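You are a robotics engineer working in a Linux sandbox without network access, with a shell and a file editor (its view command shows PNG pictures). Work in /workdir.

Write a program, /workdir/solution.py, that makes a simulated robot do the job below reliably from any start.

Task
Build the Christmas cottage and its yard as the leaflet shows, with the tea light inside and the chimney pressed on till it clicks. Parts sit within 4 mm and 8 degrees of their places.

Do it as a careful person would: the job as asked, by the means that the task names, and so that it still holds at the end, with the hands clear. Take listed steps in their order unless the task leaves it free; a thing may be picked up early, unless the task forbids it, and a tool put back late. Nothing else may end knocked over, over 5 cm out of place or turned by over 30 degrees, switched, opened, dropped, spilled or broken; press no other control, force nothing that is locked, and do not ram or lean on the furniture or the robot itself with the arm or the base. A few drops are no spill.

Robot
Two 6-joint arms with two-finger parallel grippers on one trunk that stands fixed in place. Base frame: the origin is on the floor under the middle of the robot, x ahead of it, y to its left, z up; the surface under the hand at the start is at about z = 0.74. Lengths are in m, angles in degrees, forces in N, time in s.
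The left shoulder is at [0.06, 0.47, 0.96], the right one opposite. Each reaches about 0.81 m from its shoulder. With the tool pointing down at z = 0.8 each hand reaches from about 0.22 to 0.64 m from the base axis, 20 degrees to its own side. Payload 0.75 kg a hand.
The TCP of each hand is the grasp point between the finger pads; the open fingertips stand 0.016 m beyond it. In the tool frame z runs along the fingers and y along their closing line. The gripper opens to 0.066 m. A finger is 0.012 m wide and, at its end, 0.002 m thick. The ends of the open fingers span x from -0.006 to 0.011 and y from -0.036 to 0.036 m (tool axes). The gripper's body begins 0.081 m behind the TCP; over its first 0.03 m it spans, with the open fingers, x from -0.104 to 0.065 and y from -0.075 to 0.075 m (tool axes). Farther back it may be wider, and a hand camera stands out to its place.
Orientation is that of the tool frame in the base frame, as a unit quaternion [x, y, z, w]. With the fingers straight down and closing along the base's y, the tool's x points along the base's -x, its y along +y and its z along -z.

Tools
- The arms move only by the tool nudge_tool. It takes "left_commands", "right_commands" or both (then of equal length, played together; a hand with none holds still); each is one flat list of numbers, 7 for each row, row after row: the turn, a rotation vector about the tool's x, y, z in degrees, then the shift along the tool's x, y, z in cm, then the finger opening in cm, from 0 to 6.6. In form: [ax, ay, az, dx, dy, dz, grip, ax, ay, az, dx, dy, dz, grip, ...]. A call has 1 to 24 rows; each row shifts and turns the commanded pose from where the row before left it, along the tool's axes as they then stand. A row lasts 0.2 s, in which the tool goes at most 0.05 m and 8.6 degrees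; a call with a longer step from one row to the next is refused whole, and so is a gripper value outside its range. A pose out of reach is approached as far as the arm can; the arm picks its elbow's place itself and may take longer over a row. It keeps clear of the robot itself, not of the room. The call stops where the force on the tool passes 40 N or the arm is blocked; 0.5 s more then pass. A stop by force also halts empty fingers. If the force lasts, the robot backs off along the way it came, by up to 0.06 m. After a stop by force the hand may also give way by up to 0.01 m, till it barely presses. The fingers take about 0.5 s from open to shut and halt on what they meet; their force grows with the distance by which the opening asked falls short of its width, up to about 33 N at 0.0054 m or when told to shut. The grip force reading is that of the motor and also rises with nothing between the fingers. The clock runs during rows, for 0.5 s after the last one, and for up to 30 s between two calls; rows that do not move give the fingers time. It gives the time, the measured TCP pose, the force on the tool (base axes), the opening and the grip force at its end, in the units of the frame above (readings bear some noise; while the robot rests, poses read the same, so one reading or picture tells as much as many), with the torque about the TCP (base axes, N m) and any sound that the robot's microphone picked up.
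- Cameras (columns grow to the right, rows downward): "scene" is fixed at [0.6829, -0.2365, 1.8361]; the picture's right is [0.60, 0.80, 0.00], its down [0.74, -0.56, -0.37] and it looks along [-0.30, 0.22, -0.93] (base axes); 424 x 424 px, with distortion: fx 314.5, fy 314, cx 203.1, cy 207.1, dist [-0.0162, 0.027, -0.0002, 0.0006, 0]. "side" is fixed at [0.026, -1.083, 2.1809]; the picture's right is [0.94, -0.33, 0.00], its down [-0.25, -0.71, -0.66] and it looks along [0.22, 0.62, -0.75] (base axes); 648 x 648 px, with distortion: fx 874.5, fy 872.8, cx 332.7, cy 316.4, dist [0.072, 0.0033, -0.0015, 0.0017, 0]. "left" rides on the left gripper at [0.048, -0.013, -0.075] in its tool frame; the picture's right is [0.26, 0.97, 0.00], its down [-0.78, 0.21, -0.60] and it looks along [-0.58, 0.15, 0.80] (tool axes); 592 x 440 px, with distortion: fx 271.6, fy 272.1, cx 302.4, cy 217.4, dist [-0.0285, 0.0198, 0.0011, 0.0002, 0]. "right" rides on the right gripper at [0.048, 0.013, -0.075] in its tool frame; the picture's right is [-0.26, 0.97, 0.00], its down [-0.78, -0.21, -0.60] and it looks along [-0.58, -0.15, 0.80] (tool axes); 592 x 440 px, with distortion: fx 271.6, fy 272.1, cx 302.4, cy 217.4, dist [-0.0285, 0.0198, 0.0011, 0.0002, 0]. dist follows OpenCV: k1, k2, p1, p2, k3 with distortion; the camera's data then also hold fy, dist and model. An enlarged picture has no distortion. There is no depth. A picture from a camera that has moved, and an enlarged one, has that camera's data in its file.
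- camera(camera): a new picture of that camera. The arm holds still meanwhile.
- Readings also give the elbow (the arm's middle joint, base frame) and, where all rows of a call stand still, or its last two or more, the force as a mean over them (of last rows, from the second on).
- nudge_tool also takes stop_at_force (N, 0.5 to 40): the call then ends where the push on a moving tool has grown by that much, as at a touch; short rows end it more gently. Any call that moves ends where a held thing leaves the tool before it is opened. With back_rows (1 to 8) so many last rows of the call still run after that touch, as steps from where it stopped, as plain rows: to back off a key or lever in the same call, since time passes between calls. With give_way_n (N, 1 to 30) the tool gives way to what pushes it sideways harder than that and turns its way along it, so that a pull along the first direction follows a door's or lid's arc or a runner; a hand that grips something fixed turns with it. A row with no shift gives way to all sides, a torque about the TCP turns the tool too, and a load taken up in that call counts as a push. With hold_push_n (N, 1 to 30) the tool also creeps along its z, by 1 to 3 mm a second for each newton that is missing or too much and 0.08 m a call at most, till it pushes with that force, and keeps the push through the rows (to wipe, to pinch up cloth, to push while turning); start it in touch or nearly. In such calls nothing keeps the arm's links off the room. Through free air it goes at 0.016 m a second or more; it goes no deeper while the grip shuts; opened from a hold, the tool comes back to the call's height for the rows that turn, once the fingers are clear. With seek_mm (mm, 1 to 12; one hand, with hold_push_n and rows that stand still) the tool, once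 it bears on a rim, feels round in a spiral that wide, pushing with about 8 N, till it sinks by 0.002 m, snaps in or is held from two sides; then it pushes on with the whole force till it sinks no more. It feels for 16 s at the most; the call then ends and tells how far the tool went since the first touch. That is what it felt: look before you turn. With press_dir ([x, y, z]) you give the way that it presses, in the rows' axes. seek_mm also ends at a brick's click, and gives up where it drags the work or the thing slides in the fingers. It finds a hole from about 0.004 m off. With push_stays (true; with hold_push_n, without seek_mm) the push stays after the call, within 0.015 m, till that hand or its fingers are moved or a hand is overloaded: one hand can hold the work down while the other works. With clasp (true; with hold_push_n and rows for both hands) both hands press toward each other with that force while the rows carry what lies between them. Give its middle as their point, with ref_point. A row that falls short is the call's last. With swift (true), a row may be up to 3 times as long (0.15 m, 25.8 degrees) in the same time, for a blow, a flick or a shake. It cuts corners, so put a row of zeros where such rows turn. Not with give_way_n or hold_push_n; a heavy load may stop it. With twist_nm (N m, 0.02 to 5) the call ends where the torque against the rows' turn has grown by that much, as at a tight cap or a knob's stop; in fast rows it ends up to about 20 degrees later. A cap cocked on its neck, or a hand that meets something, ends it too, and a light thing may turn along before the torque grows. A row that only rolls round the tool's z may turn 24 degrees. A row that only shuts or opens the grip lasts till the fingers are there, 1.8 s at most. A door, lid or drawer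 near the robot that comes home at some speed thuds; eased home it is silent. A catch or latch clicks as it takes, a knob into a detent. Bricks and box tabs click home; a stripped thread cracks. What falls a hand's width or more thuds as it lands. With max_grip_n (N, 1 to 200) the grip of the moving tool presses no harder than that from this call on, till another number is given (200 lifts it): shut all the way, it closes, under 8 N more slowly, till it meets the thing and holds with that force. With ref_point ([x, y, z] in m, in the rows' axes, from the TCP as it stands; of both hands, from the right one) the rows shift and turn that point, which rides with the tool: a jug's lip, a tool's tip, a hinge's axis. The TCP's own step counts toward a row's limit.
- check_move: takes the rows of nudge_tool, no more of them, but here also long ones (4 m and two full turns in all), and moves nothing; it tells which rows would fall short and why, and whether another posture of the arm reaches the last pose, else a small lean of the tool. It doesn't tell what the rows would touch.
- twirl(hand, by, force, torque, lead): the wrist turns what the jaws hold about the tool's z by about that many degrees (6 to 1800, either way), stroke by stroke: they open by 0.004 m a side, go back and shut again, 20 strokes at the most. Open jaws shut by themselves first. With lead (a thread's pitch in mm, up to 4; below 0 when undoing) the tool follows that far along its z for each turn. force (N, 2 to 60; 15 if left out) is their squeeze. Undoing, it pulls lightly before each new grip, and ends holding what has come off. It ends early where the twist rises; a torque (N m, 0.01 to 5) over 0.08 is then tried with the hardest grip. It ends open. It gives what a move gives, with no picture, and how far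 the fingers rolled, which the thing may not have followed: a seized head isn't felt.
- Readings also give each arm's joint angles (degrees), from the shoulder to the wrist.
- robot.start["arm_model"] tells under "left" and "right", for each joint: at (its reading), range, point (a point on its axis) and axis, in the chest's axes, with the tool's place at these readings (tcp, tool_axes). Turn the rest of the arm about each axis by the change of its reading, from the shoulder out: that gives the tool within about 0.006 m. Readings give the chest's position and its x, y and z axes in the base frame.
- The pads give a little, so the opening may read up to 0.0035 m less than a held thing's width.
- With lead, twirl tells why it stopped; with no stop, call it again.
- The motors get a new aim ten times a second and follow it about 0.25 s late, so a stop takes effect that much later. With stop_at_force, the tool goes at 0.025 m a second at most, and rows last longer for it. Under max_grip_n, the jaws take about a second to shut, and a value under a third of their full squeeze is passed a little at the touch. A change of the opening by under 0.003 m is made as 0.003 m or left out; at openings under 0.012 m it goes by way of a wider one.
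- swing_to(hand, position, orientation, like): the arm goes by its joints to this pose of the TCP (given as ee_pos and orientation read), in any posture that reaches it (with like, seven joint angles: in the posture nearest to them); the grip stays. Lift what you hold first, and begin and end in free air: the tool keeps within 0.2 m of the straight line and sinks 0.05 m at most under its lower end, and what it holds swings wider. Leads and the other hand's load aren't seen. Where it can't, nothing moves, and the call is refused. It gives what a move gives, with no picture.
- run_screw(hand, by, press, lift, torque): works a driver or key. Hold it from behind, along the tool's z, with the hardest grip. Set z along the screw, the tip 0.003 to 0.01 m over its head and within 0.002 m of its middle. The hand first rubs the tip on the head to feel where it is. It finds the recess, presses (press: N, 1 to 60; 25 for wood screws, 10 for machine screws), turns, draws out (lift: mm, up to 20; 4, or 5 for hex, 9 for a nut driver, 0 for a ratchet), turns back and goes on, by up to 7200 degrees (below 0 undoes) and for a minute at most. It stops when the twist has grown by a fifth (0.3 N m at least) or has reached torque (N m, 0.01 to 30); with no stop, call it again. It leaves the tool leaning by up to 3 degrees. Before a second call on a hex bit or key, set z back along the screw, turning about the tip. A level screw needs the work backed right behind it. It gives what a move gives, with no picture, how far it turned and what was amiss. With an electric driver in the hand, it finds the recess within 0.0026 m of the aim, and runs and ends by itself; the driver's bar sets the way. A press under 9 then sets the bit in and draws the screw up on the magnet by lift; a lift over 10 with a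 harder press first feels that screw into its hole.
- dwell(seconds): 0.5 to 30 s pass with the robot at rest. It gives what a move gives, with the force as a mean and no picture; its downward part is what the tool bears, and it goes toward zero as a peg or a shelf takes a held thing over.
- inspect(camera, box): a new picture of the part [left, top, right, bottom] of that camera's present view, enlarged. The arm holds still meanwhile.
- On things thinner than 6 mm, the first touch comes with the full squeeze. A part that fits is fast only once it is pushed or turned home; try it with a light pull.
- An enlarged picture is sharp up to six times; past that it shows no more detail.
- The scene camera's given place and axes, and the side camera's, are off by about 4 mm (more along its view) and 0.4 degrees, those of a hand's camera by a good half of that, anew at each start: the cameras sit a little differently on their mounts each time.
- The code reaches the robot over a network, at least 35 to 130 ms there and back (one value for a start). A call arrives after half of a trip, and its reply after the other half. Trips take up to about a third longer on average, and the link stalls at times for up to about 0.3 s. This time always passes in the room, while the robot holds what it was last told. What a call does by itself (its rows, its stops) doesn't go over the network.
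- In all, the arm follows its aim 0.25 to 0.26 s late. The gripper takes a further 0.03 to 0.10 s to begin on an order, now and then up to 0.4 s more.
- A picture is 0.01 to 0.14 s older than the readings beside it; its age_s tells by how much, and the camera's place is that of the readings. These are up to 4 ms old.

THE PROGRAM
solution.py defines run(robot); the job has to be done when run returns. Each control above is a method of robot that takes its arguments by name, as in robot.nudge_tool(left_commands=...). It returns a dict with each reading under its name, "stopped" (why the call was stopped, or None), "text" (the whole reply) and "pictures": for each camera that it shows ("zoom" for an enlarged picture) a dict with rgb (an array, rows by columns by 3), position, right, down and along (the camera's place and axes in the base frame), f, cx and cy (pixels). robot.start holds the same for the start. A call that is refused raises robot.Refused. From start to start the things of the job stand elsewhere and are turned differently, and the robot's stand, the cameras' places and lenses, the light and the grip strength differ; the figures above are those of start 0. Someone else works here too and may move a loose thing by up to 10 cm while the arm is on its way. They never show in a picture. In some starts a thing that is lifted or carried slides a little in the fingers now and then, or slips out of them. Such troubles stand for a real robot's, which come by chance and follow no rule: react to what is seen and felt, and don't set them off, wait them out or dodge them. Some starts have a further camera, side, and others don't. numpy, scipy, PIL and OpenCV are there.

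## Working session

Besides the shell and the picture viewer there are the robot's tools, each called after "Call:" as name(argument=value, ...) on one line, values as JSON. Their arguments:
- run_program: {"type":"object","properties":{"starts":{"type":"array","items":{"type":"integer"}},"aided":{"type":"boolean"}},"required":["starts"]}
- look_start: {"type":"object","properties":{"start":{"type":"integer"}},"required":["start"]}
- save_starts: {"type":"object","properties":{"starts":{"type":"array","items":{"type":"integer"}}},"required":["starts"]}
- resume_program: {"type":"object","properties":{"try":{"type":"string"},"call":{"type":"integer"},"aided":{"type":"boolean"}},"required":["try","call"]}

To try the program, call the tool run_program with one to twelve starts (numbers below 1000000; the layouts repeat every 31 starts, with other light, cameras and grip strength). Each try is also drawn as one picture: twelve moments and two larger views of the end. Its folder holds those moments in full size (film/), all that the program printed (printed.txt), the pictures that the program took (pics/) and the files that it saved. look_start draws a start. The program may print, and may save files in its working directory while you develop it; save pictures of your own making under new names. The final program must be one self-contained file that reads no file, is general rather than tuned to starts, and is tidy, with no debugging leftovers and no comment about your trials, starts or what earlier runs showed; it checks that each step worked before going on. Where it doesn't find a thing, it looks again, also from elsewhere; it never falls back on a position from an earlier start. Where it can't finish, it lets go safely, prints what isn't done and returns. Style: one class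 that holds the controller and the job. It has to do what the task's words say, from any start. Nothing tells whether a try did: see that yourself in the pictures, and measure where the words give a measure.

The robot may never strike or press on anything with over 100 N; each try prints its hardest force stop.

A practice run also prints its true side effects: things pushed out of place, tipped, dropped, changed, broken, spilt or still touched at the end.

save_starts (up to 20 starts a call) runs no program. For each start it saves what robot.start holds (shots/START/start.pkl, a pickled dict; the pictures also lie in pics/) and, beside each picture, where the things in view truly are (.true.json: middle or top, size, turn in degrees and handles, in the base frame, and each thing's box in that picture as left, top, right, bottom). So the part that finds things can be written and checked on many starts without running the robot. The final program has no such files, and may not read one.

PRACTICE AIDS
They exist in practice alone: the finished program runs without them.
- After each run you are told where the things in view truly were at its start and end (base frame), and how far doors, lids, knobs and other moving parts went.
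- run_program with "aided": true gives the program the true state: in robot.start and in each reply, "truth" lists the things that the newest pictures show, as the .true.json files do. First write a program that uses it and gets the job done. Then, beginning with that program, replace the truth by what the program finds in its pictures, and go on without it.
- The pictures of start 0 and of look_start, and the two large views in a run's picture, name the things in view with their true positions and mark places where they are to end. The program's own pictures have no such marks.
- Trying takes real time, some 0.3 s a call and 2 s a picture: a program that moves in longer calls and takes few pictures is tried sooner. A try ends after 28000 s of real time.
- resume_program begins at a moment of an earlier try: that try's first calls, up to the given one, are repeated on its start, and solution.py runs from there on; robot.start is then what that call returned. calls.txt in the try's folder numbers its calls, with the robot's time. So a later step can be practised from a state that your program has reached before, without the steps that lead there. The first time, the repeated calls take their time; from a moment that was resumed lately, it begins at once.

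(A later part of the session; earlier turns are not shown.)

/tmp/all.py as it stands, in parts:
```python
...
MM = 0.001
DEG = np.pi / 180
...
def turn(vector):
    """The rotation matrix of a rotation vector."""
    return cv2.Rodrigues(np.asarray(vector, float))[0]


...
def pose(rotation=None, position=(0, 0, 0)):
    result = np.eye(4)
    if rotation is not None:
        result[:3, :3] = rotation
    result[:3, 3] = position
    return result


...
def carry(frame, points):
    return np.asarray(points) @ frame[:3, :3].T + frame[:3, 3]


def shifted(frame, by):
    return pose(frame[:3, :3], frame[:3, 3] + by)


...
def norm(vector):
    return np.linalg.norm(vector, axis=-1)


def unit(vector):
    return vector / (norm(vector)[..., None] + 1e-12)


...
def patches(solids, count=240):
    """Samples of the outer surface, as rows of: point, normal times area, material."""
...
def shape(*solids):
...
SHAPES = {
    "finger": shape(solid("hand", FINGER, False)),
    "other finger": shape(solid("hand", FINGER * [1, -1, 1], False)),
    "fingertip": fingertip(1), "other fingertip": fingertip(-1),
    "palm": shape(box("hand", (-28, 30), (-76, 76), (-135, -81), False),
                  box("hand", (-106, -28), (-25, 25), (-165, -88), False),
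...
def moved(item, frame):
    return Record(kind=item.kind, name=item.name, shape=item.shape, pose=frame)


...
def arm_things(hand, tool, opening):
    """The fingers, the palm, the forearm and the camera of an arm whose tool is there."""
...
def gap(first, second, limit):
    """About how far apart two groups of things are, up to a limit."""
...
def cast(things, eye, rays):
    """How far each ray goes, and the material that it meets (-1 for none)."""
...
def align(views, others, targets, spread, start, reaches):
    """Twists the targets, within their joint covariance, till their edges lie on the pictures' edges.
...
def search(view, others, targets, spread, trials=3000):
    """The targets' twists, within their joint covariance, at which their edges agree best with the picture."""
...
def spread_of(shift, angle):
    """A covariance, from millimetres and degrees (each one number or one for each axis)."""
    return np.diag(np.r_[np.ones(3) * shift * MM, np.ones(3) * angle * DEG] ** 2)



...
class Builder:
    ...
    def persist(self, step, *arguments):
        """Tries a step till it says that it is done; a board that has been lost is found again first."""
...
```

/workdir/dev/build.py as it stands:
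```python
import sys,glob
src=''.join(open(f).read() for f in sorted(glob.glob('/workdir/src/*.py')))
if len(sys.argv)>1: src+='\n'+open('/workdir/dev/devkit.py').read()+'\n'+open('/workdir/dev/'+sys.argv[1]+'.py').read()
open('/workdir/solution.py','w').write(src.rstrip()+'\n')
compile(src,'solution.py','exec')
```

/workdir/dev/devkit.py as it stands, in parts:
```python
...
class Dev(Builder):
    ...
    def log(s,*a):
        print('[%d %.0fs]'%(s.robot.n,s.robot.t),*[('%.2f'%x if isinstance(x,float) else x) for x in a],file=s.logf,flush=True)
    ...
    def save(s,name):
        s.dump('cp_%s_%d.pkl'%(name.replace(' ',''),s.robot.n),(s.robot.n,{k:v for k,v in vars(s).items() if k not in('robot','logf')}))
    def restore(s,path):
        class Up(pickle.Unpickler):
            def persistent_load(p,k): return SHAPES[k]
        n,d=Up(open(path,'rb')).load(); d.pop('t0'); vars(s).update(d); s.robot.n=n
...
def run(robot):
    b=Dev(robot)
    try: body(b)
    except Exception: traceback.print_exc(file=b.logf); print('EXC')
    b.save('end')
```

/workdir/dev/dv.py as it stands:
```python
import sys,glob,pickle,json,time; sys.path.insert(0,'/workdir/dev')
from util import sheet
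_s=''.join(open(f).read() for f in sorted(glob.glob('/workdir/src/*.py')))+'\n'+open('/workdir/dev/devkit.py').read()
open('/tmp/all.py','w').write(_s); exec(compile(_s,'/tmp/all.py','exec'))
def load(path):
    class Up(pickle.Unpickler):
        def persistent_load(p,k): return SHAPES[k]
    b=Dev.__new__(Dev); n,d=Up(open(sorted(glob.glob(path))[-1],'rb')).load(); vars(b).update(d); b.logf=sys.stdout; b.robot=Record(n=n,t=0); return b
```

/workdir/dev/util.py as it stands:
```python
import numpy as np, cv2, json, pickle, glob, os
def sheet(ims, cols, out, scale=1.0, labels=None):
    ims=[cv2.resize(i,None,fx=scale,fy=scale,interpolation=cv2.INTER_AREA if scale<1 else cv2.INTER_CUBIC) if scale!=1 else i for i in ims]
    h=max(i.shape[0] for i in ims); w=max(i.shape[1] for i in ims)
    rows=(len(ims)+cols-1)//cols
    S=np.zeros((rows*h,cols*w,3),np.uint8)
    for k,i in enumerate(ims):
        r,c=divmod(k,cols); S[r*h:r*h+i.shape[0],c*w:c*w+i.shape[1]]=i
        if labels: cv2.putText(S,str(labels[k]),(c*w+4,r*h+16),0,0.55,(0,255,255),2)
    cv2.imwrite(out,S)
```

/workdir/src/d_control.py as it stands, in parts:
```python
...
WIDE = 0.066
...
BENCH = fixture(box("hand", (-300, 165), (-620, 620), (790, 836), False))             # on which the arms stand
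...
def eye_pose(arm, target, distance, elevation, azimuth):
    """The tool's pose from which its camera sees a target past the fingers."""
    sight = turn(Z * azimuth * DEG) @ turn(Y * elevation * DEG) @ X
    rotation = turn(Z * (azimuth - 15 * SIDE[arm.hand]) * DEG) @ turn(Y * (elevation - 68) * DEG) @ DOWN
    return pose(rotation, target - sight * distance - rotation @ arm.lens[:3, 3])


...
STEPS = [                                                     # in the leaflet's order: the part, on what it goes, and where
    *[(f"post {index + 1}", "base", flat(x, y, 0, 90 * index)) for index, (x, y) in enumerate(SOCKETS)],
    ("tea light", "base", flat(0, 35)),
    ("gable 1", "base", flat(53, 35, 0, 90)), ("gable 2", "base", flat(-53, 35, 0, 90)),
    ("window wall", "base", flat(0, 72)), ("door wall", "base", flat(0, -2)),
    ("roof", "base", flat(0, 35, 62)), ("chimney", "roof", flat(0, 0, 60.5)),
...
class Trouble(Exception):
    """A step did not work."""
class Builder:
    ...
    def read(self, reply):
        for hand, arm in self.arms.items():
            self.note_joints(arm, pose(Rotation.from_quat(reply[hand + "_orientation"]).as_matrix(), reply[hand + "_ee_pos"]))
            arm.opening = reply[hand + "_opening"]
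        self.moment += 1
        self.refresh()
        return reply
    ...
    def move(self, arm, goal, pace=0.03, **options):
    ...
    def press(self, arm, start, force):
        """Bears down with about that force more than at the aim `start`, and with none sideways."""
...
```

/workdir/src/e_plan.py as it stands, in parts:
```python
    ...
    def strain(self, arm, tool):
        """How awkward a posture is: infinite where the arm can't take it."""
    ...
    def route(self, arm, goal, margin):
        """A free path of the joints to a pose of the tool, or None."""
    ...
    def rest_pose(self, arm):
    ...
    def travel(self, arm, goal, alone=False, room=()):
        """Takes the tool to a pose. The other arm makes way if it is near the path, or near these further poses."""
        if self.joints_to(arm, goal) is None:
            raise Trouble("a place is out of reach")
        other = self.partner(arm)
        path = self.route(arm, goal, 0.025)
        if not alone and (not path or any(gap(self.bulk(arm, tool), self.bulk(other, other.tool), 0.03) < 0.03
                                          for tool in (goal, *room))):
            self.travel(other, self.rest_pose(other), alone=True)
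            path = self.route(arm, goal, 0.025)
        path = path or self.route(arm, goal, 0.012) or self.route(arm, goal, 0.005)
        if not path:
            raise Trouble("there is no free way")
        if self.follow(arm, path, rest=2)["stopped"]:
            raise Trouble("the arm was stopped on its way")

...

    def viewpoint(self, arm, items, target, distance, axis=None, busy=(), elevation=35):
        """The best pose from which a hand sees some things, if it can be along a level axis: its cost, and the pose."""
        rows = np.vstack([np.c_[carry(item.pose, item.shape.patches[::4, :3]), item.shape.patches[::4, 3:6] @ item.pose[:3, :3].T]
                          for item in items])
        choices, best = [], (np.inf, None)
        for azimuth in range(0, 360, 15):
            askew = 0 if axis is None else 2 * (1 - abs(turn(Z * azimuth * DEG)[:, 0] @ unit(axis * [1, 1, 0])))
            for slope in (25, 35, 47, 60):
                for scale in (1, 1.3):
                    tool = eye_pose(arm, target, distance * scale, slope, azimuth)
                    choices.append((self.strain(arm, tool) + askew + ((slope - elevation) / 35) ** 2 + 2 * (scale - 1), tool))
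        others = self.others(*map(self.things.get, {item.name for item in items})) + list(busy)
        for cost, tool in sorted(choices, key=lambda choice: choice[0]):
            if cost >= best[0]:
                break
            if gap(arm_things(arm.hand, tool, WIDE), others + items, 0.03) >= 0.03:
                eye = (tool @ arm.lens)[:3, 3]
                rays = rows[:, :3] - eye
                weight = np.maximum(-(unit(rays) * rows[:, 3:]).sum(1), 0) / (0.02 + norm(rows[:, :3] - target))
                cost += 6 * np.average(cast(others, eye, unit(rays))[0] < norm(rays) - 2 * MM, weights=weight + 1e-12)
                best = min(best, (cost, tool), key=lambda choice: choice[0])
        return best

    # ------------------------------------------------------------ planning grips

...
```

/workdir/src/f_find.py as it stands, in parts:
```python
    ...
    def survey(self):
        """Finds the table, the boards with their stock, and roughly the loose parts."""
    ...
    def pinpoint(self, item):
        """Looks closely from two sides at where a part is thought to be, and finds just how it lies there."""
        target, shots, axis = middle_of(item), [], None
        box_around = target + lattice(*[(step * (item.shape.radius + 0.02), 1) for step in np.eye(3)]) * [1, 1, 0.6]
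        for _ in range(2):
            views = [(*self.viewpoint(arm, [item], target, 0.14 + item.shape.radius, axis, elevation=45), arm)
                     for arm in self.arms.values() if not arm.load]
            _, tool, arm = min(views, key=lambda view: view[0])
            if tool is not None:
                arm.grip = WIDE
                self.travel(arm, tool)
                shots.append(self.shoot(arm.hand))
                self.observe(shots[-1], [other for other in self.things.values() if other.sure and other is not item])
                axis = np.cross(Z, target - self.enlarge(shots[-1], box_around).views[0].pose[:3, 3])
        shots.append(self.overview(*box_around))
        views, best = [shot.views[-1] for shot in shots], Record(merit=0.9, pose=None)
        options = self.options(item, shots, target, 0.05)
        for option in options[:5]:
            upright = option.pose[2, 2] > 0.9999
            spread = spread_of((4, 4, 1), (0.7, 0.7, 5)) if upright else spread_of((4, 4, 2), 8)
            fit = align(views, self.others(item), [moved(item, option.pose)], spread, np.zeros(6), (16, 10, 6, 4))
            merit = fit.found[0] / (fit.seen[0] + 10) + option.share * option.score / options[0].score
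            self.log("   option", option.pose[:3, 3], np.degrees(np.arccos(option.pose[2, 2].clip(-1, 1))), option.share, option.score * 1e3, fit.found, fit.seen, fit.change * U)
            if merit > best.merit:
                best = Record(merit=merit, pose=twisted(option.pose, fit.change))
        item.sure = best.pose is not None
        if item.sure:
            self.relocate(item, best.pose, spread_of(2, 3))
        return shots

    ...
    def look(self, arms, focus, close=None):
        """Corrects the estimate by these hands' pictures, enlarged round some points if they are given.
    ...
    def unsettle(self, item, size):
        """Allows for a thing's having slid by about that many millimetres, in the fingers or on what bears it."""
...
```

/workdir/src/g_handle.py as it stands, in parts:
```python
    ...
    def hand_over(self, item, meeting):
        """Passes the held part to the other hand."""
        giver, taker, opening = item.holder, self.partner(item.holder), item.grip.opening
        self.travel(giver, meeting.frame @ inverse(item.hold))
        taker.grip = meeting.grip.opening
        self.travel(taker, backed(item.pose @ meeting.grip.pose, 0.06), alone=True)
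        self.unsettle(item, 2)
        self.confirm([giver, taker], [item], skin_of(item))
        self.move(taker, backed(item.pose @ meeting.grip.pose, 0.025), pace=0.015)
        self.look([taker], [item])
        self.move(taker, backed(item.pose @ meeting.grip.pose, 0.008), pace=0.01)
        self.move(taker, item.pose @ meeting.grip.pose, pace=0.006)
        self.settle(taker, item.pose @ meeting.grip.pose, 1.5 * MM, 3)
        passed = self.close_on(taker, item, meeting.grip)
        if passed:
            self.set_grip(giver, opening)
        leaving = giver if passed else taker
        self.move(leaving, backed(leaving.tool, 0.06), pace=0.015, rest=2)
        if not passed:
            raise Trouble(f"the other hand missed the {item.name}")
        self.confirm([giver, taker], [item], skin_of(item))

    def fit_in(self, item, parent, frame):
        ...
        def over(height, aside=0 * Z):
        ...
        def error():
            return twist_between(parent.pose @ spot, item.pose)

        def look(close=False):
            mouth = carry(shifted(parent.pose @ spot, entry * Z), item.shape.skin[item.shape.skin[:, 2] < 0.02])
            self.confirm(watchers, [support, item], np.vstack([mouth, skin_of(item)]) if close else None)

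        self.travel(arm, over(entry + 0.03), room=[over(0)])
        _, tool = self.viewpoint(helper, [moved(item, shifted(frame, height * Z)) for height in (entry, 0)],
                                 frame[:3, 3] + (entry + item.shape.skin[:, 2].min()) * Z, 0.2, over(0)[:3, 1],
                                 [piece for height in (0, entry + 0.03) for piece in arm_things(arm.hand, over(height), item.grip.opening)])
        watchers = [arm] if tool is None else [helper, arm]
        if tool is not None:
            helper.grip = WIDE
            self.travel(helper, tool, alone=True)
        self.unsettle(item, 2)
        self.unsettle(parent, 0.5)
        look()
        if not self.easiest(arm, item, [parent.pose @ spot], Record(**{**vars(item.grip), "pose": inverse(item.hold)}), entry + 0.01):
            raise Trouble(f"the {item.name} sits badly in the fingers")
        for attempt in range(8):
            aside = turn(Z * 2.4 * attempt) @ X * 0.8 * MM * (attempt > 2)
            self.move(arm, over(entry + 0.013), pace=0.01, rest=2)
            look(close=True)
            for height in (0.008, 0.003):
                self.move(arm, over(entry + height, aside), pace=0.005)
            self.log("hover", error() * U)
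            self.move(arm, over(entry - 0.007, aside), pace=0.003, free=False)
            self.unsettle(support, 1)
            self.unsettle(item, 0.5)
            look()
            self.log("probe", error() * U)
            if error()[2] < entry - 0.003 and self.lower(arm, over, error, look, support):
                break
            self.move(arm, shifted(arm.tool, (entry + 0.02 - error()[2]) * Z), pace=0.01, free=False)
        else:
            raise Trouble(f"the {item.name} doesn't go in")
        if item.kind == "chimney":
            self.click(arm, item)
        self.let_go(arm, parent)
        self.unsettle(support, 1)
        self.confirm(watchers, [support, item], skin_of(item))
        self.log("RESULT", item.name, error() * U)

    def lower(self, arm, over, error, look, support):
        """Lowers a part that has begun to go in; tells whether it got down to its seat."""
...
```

```bash
cd /workdir && cat > dev/lg <<'E'
#!/bin/bash
# usage: lg RUN [START] : log without the see lines
d=$(ls -d /workdir/runs/$(printf %03d $((10#$1)))_start${2:-*} | head -1); grep -v "see#" $d/log.txt | cut -c1-${W:-260}
E
chmod +x dev/lg; ls runs | tail -2; W=700 dev/lg 19
```

```text
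018_start0
019_start0
[188 0s] view 2.95 [ 0.26 -0.04  0.85]
[199 247s] hover [2. 0. 0.] 5 3 [ 1.63  1.13 17.47  0.33  0.11  0.14]
[200 256s] seek stopped in row 3 (left hand): it sank and bears again, or is held from two sides; the commanded pose is now the measured one ["left joints allow a turn about the tool's z of: [320.0, -20.0]", 'the left tool went since the first touch: [0.0001, -0.0034, -0.0064]', 'stopped in row 3 (left hand): it sank and bears again, or is held from two sides; the commanded pose is now the measured one'] [-2.0, 2.3, -0.4] ['stopped', 'text', 'time_s', 'the left tool went since the first touch', 'chest position', 'chest axes', 'stopped in row 3 (left hand)', 'truth', 'pictures'] [ 1.22 -2.08  7.95  0.25  0.25 -0.43]
[204 256s] after [ 0.97 -0.87  7.85  1.4   0.67 -0.35] base moved [-0.04 -0.11  0.02 -0.    0.    0.01] slid [-1.37  0.79  0.2  -0.69 -1.13  0.02]
[205 259s] up [-1.81  3.43 35.34  3.07  1.78 -0.11]
[206 260s] swung [-1.89  3.73 34.23  3.16  1.86 -0.1 ]
[213 264s] hover [0. 2. 0.] 5 3 [ 0.46  3.51 17.06  0.12  0.1  -0.02]
[214 282s] seek None ["left joints allow a turn about the tool's z of: [320.0, -20.0]", 'the left tool went since the first touch: [-0.0002, 0.0, -0.0026]'] [1.5, -4.1, 7.5] ['stopped', 'text', 'time_s', 'the left tool went since the first touch', 'chest position', 'chest axes', 'truth', 'pictures'] [ 1.18  1.85 12.81 -0.46 -0.24 -0.4 ]
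[218 282s] after [ 1.79  6.8  14.63  4.85 -0.76 -0.18] base moved [-0.01  0.02  0.02 -0.    0.    0.  ] slid [-5.32  0.17 -1.44 -0.25 -5.32 -0.23]
[219 284s] up [-1.01 18.26 37.58  7.42  0.75 -0.18]
[220 285s] swung [-1.27 18.45 36.88  7.6   0.9  -0.1 ]
[227 290s] hover [-2.  0.  0.] 5 3 [-2.99  1.3  17.65  0.3   0.16  0.06]
[228 298s] seek stopped in row 3 (left hand): it sank and bears again, or is held from two sides; the commanded pose is now the measured one ["left joints allow a turn about the tool's z of: [320.0, -30.0]", 'the left tool went since the first touch: [0.0014, 0.0004, -0.0143]', 'stopped in row 3 (left hand): it sank and bears again, or is held from two sides; the commanded pose is now the measured one'] [-1.3, 0.5, 5.3] ['stopped', 'text', 'time_s', 'the left tool went since the first touch', 'chest position', 'chest axes', 'stopped in row 3 (left hand)', 'truth', 'pictures'] [-0.39 -0.35 -0.17  0.2   0.1   0.03]
[232 298s] after [-0.03  0.16 -0.24  0.54 -0.01 -0.06] base moved [-0.14 -0.07  0.01  0.    0.   -0.  ] slid [-0.32  0.01 -0.29  0.   -0.28  0.12]
[233 300s] up [-3.49  6.55 26.17  2.2   1.25  0.08]
[234 301s] swung [-4.09  7.21 25.16  2.36  1.24  0.07]
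[241 306s] hover [ 0. -2.  0.] 3 4 [ 0.36 -2.17 16.43  0.15 -0.05 -0.03]
[242 320s] seek stopped in row 3 (left hand): it sank and bears again, or is held from two sides; the commanded pose is now the measured one ["left joints allow a turn about the tool's z of: [320.0, -30.0]", 'the left tool went since the first touch: [-0.0012, 0.0062, -0.0092]', 'stopped in row 3 (left hand): it sank and bears again, or is held from two sides; the commanded pose is now the measured one'] [0.1, 0.4, 0.2] ['stopped', 'text', 'time_s', 'the left tool went since the first touch', 'chest position', 'chest axes', 'stopped in row 3 (left hand)', 'truth', 'pictures'] [ 0.04  2.5   5.95 -0.27 -0.25 -0.23]
[246 320s] after [ 0.28  0.76  6.17 -2.08  0.01 -0.08] base moved [-0.15  0.05  0.01  0.    0.   -0.03] slid [ 1.58  0.09 -0.73 -0.13  1.87 -0.05]
[247 322s] up [-2.46  6.3  33.7  -0.53  1.21  0.34]
[248 323s] swung [-3.34  6.65 32.68 -0.28  1.28  0.34]
[255 328s] hover [0. 0. 0.] 5 3 [ 0.43 -1.2  19.56 -0.37 -0.03  0.16]
[256 332s] seek stopped in row 3 (left hand): it sank and bears again, or is held from two sides; the commanded pose is now the measured one ["left joints allow a turn about the tool's z of: [320.0, -30.0]", 'the left tool went since the first touch: [-0.0007, 0.0012, -0.0144]', 'stopped in row 3 (left hand): it sank and bears again, or is held from two sides; the commanded pose is now the measured one'] [-1.5, 0.8, 7.8] ['stopped', 'text', 'time_s', 'the left tool went since the first touch', 'chest position', 'chest axes', 'stopped in row 3 (left hand)', 'truth', 'pictures'] [ 0.35  0.04 -0.16 -0.48 -0.23 -0.06]
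[260 332s] after [ 0.07  0.16 -0.07 -0.09 -0.08 -0.01] base moved [-0.16  0.04  0.01  0.   -0.   -0.06] slid [-0.41  0.32 -0.07 -0.31 -0.38  0.11]
[261 335s] up [-3.01  5.51 26.98  1.48  1.06  0.16]
[262 336s] swung [-3.67  5.9  25.67  1.66  1.23  0.09]
[269 341s] hover [1.5 1.5 0. ] 8 4 [ 1.98  0.5  18.23  0.08 -0.15 -0.07]
[270 355s] seek stopped in row 3 (left hand): it sank and bears again, or is held from two sides; the commanded pose is now the measured one ["left joints allow a turn about the tool's z of: [320.0, -20.0]", 'the left tool went since the first touch: [-0.003, 0.001, -0.0172]', 'stopped in row 3 (left hand): it sank and bears again, or is held from two sides; the commanded pose is now the measured one'] [-1.0, -0.2, 6.6] ['stopped', 'text', 'time_s', 'the left tool went since the first touch', 'chest position', 'chest axes', 'stopped in row 3 (left hand)', 'truth', 'pictures'] [-0.24 -0.18 -1.93 -0.94 -0.55 -0.16]
[274 355s] after [-0.1   0.33 -1.82 -0.67 -0.68 -0.38] base moved [-0.15 -0.    0.    0.    0.   -0.05] slid [-0.45  0.02 -0.39 -0.02 -0.24  0.22]
[275 358s] up [-3.65  6.87 27.23  0.92  0.39 -0.18]
[276 358s] swung [-4.33  7.06 26.32  1.    0.47 -0.18]
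[283 363s] hover [0. 0. 0.] 5 0 [-0.2  -1.33 19.62 -0.45 -0.12  0.1 ]
[284 366s] seek None ["left joints allow a turn about the tool's z of: [320.0, -20.0]"] [-0.8, 2.7, 4.6] ['stopped', 'text', 'time_s', 'chest position', 'chest axes', 'truth', 'pictures'] [ 0.5  -1.15 13.52 -0.46 -0.26 -0.09]
[288 366s] after [ 0.56 -0.85 13.7  -0.14 -0.2  -0.01] base moved [-0.05  0.19  0.   -0.    0.   -0.07] slid [-0.29  0.2  -0.11 -0.23 -0.28  0.05]
[289 368s] up [-4.46  8.42 32.95  2.37  1.3   0.05]
[290 369s] swung [-4.73  8.86 32.04  2.61  1.37  0.06]
[297 374s] hover [1. 0. 0.] 5 0 [ 0.21  0.   18.92 -0.17  0.18 -0.06]
[298 376s] seek None ["left joints allow a turn about the tool's z of: [320.0, -20.0]"] [-3.6, 4.0, 5.1] ['stopped', 'text', 'time_s', 'chest position', 'chest axes', 'truth', 'pictures'] [ 1.77 -2.37 14.75 -0.52 -0.12 -0.11]
[302 376s] after [ 1.63 -1.83 14.31 -0.02  0.13 -0.14] base moved [-0.01 -0.02  0.   -0.    0.   -0.03] slid [-0.5   0.37  0.18 -0.39 -0.4   0.12]
[303 379s] up [-1.79  5.34 35.6   2.3   1.4   0.15]
[304 380s] swung [-2.34  5.91 34.79  2.47  1.55  0.16]
```

```bash
cd /workdir && export OMP_NUM_THREADS=1 OPENBLAS_NUM_THREADS=1 && ls runs/019_start0/pics | head -8; grep "see#" runs/019_start0/log.txt | head -8 | cut -c1-200; cat > dev/t5.py <<'E'
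from dv import *
import cProfile,pstats
b=load('/workdir/runs/019_start0/cp_end_*.pkl'); b.keep=False
class Up(pickle.Unpickler):
    def persistent_load(p,k): return SHAPES[k]
fs=sorted(glob.glob('/workdir/runs/019_start0/see/*.pkl'))
shots=[]
for f in fs[-4:]:
    d=Up(open(f,'rb')).load(); v=d.view; v.rgb=cv2.imdecode(v.rgb,1).astype(np.float32); shots.append((d,v))
def go():
    for d,v in shots:
        T=[t for n,t in d.things.items() if b.things[n].sure]; O=[t for n,t in d.things.items() if not b.things[n].sure]+d.fixed
        sp=np.kron(np.eye(len(T)),spread_of(1,0.5))
        s=search(v,O,T,sp); r=align([v],O,T,sp,s,(7,4)); r=align([v,v],O,T,sp,r.change,(5,2.5))
t=time.time(); go(); print((time.time()-t)/4)
cProfile.run('go()','/tmp/p'); pstats.Stats('/tmp/p').sort_stats('cumtime').print_stats(14)
E
python dev/t5.py | cut -c1-130; nproc; uptime
```

```text
220_right.json
220_right.png
221_left.json
221_left.png
224_right.json
224_right.png
225_zoom.json
225_zoom.png
[191 243s]   see#67 r sur 1.2 base:224/240(1.7) rack:24/28(1.6) post3:44/45(2.6) 
[192 243s]   see#68 l sur 0.9 base:115/115(0.3) post3:57/63(1.1) 
[195 244s]   see#69 r sur 2.2 base:389/435(0.2) rack:101/116(0.7) post3:135/171(0.3) !gable 1:0.37
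[197 244s]   see#70 l sur 1.3 base:214/222(0.2) rack:17/17(0.3) post3:135/145(0.1) 
[202 256s]   see#71 r sur 2.6 base:392/457(0.3) rack:94/106(0.4) post3:102/137(1.2) ~door:7/13(0.5) 
[204 256s]   see#72 l sur 2.9 base:199/232(0.9) post3:102/128(1.1) 
[209 261s]   see#73 r sur 2.8 base:384/437(1.5) rack:100/114(0.2) post3:144/171(1.8) !gable 1:0.42
[211 261s]   see#74 l sur 2.7 base:205/215(1.1) rack:15/15(0.9) post3:135/147(1.2) 
0.17145246267318726
Sat Jan  2 21:10:06 2027    /tmp/p

         141459 function calls in 0.690 seconds

   Ordered by: cumulative time
   List reduced from 224 to 14 due to restriction <14>

   ncalls  tottime  percall  cumtime  percall filename:lineno(function)
        1    0.000    0.000    0.690    0.690 {built-in method builtins.exec}
        1    0.000    0.000    0.690    0.690 <string>:1(<module>)
        1    0.001    0.001    0.690    0.690 /workdir/dev/t5.py:10(go)
        8    0.025    0.003    0.563    0.070 /tmp/all.py:500(align)
       28    0.042    0.001    0.474    0.017 /tmp/all.py:439(outline)
       28    0.267    0.010    0.305    0.011 /tmp/all.py:417(cast)
     7598    0.133    0.000    0.133    0.000 {method 'reduce' of 'numpy.ufunc' objects}
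        4    0.012    0.003    0.125    0.031 /tmp/all.py:526(search)
       24    0.029    0.001    0.111    0.005 /tmp/all.py:476(find_edges)
     1944    0.001    0.000    0.056    0.000 {method 'sum' of 'numpy.ndarray' objects}
     1484    0.001    0.000    0.047    0.000 /tmp/all.py:61(norm)
       32    0.000    0.000    0.028    0.001 /tmp/all.py:410(colours_at)


1
 21:10:06 up 10:03,  0 users,  load average: 0.08, 0.02, 0.01
```

```bash
cd /workdir && python - <<'E'
p='src/e_plan.py'; s=open(p).read()
a=s.index('    def viewpoint('); b=s.index('    # ------------------------------------------------------------ planning grips')
s=s[:a]+'''    def viewpoints(self, arm, items, target, distance, axis=None, busy=(), elevation=35):
        """Poses from which a hand sees some things, if it can be along a level axis, each with its cost."""
        rows = np.vstack([np.c_[carry(item.pose, item.shape.patches[::4, :3]), item.shape.patches[::4, 3:6] @ item.pose[:3, :3].T]
                          for item in items])
        choices, views = [], []
        for azimuth in range(0, 360, 15):
            askew = 0 if axis is None else 2 * (1 - abs(turn(Z * azimuth * DEG)[:, 0] @ unit(axis * [1, 1, 0])))
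            for slope in (25, 35, 47, 60):
                for scale in (1, 1.3):
                    tool = eye_pose(arm, target, distance * scale, slope, azimuth)
                    choices.append((self.strain(arm, tool) + askew + ((slope - elevation) / 35) ** 2 + 2 * (scale - 1), tool))
        others = self.others(*map(self.things.get, {item.name for item in items})) + list(busy)
        for cost, tool in sorted(choices, key=lambda choice: choice[0]):
            if cost >= min([view.cost + 1.5 for view in views] + [12]):
                break
            if gap(arm_things(arm.hand, tool, WIDE), others + items, 0.03) >= 0.03:
                eye = (tool @ arm.lens)[:3, 3]
                rays = rows[:, :3] - eye
                weight = np.maximum(-(unit(rays) * rows[:, 3:]).sum(1), 0) / (0.02 + norm(rows[:, :3] - target))
                hidden = np.average(cast(others, eye, unit(rays))[0] < norm(rays) - 2 * MM, weights=weight + 1e-12)
                views.append(Record(arm=arm, tool=tool, cost=cost + 6 * hidden))
        return views

    def watch_from(self, views, alone=False):
        """Takes a hand to the best of these viewpoints to which there is a way. Gives its arm, or None."""
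        for view in sorted(views, key=lambda view: view.cost)[:8]:
            if not alone or self.route(view.arm, view.tool, 0.02):
                view.arm.grip = WIDE
                self.travel(view.arm, view.tool, alone)
                return view.arm
        return None

'''+s[b:]
s=s.replace('''        path = path or self.route(arm, goal, 0.012) or self.route(arm, goal, 0.005)
''','''        for margin in (0.02, 0.012, 0.005):
            path = path or self.route(arm, goal, margin)
''')
open(p,'w').write(s)

p='src/f_find.py'; s=open(p).read()
s=s.replace('''            views = [(*self.viewpoint(arm, [item], target, 0.14 + item.shape.radius, axis, elevation=45), arm)
                     for arm in self.arms.values() if not arm.load]
            _, tool, arm = min(views, key=lambda view: view[0])
            if tool is not None:
                arm.grip = WIDE
                self.travel(arm, tool)
''','''            arm = self.watch_from([view for arm in self.arms.values() if not arm.load
                                   for view in self.viewpoints(arm, [item], target, 0.14 + item.shape.radius, axis, elevation=45)])
            if arm:
''')
open(p,'w').write(s)

p='src/g_handle.py'; s=open(p).read()
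a=s.index('        _, tool = self.viewpoint(helper'); b=s.index('        self.unsettle(item, 2)\n        self.unsettle(parent, 0.5)')
s=s[:a]+'''        busy = [piece for height in (0, entry + 0.03) for piece in arm_things(arm.hand, over(height), item.grip.opening)]
        views = self.viewpoints(helper, [moved(item, shifted(frame, height * Z)) for height in (entry, 0)],
                                frame[:3, 3] + (entry + item.shape.skin[:, 2].min()) * Z, 0.2, over(0)[:3, 1], busy)
        watchers = [helper, arm] if self.watch_from(views, alone=True) else [arm]
'''+s[b:]
a=s.index('        for attempt in range(8):\n            aside'); b=s.index('        else:\n            raise Trouble(f"the {item.name} doesn\'t go in")')
s=s[:a]+'''        drift = 0 * Z
        for attempt in range(16):
            aside = turn(Z * 2.4 * attempt) @ X * 0.8 * MM * (attempt > 7) - drift
            self.move(arm, over(entry + 0.013), pace=0.01, rest=2)
            if attempt % 4 == 0:
                look(close=True)
            for height in (0.008, 0.003):
                self.move(arm, over(entry + height, aside), pace=0.005)
            self.log("hover", error() * U)
            self.move(arm, over(entry - 0.0015, aside), pace=0.003, free=False)
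            self.log("touch", error() * U)
            drift += 0.25 * error()[:3] * [1, 1, 0]
            self.press(arm, arm.aim, 4.5)
            self.log("press", error() * U)
            entered = error()[2] < max(entry - 0.0035, 0.0025)
            if entered and self.lower(arm, over, error, look, support):
                break
            self.move(arm, shifted(arm.tool, (entry + 0.02 - error()[2]) * Z), pace=0.01, rest=0, free=False)
            self.unsettle(support, 0.5)
            self.unsettle(item, 0.3)
            if entered or attempt % 4 == 1:
                look()
'''+s[b:]
open(p,'w').write(s)
E
cat > dev/exp12.py <<'E'
def body(b):
    if not hasattr(b,'arms'):
        b.restore(open('/workdir/dev/resume.txt').read().strip())
        if not any(f.shape.solids[0].high[2]==BENCH.shape.solids[0].high[2] for f in b.fixed): b.fixed.append(BENCH)
    else:
        b.survey(); b.save('survey'); b.persist(b.draw_base); b.save('drag')
    for name,parent,spot in STEPS:
        if not b.things[name].done:
            b.current=name; b.log('=====',name,'%.0fs real'%(time.time()-b.t0)); b.persist(b.build,name,parent,spot); b.save(name)
    for a in b.arms.values(): b.travel(a,b.rest_pose(a))
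E
echo /workdir/runs/017_start0/cp_end_188.pkl > dev/resume.txt; python dev/build.py exp12
```

```text
(no output)
```

Call:
resume_program(try="017_start0", call=188, aided=true)

```text
start 0: the program ran to its end; ended at 1638 s after 826 calls; force stops 0; side effects: none; picture: runs/020_start0/film.png
truly, at the start (base frame, m): snowy yard base middle [0.517, 0.042, 0.752], turned 83.0 degrees; grooved corner post middle [0.345, 0.439, 0.785], turned -78.0 degrees; grooved corner post middle [0.359, 0.375, 0.785], turned -78.0 degrees; grooved corner post middle [0.372, 0.31, 0.785], turned -78.0 degrees; grooved corner post middle [0.386, 0.246, 0.785], turned -78.0 degrees; door wall middle [0.411, 0.417, 0.793], turned -78.0 degrees; window wall middle [0.438, 0.29, 0.793], turned -78.0 degrees; gable wall middle [0.466, 0.449, 0.812], turned -78.0 degrees; gable wall middle [0.539, 0.465, 0.812], turned -78.0 degrees; battery tea light middle [0.337, -0.191, 0.776], turned 23.0 degrees; cottage roof middle [0.572, 0.305, 0.794], turned 96.0 degrees; picket fence middle [0.353, -0.359, 0.77], turned -94.0 degrees; picket fence middle [0.408, -0.362, 0.77], turned -94.0 degrees; green brush tree middle [0.564, -0.208, 0.804], turned -94.0 degrees; pink brush tree middle [0.621, -0.221, 0.78], turned 84.0 degrees; red brush tree middle [0.328, -0.433, 0.788], turned 95.0 degrees
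truly, at the end (base frame, m): snowy yard base middle [0.373, 0.043, 0.752], turned 83.0 degrees; grooved corner post middle [0.308, 0.104, 0.787], turned -97.0 degrees; grooved corner post middle [0.381, 0.095, 0.787], turned 173.0 degrees; grooved corner post middle [0.368, -0.01, 0.787], turned 82.0 degrees; door wall middle [0.375, 0.042, 0.795], turned 83.0 degrees; window wall middle [0.301, 0.051, 0.795], turned -97.0 degrees; gable wall middle [0.344, 0.1, 0.814], turned 173.0 degrees; gable wall middle [0.331, -0.006, 0.814], turned 173.0 degrees; battery tea light middle [0.338, 0.047, 0.778], turned -5.0 degrees; cottage roof middle [0.337, 0.047, 0.859], turned -97.0 degrees; picket fence middle [0.353, -0.359, 0.77], turned -94.0 degrees; picket fence middle [0.408, -0.363, 0.77], turned -94.0 degrees; green brush tree middle [0.564, -0.208, 0.804], turned -94.0 degrees; pink brush tree middle [0.621, -0.221, 0.78], turned 84.0 degrees; red brush tree middle [0.328, -0.433, 0.788], turned 95.0 degrees; little lamp post middle [0.469, -0.202, 0.794], turned -94.0 degrees
EXC
```

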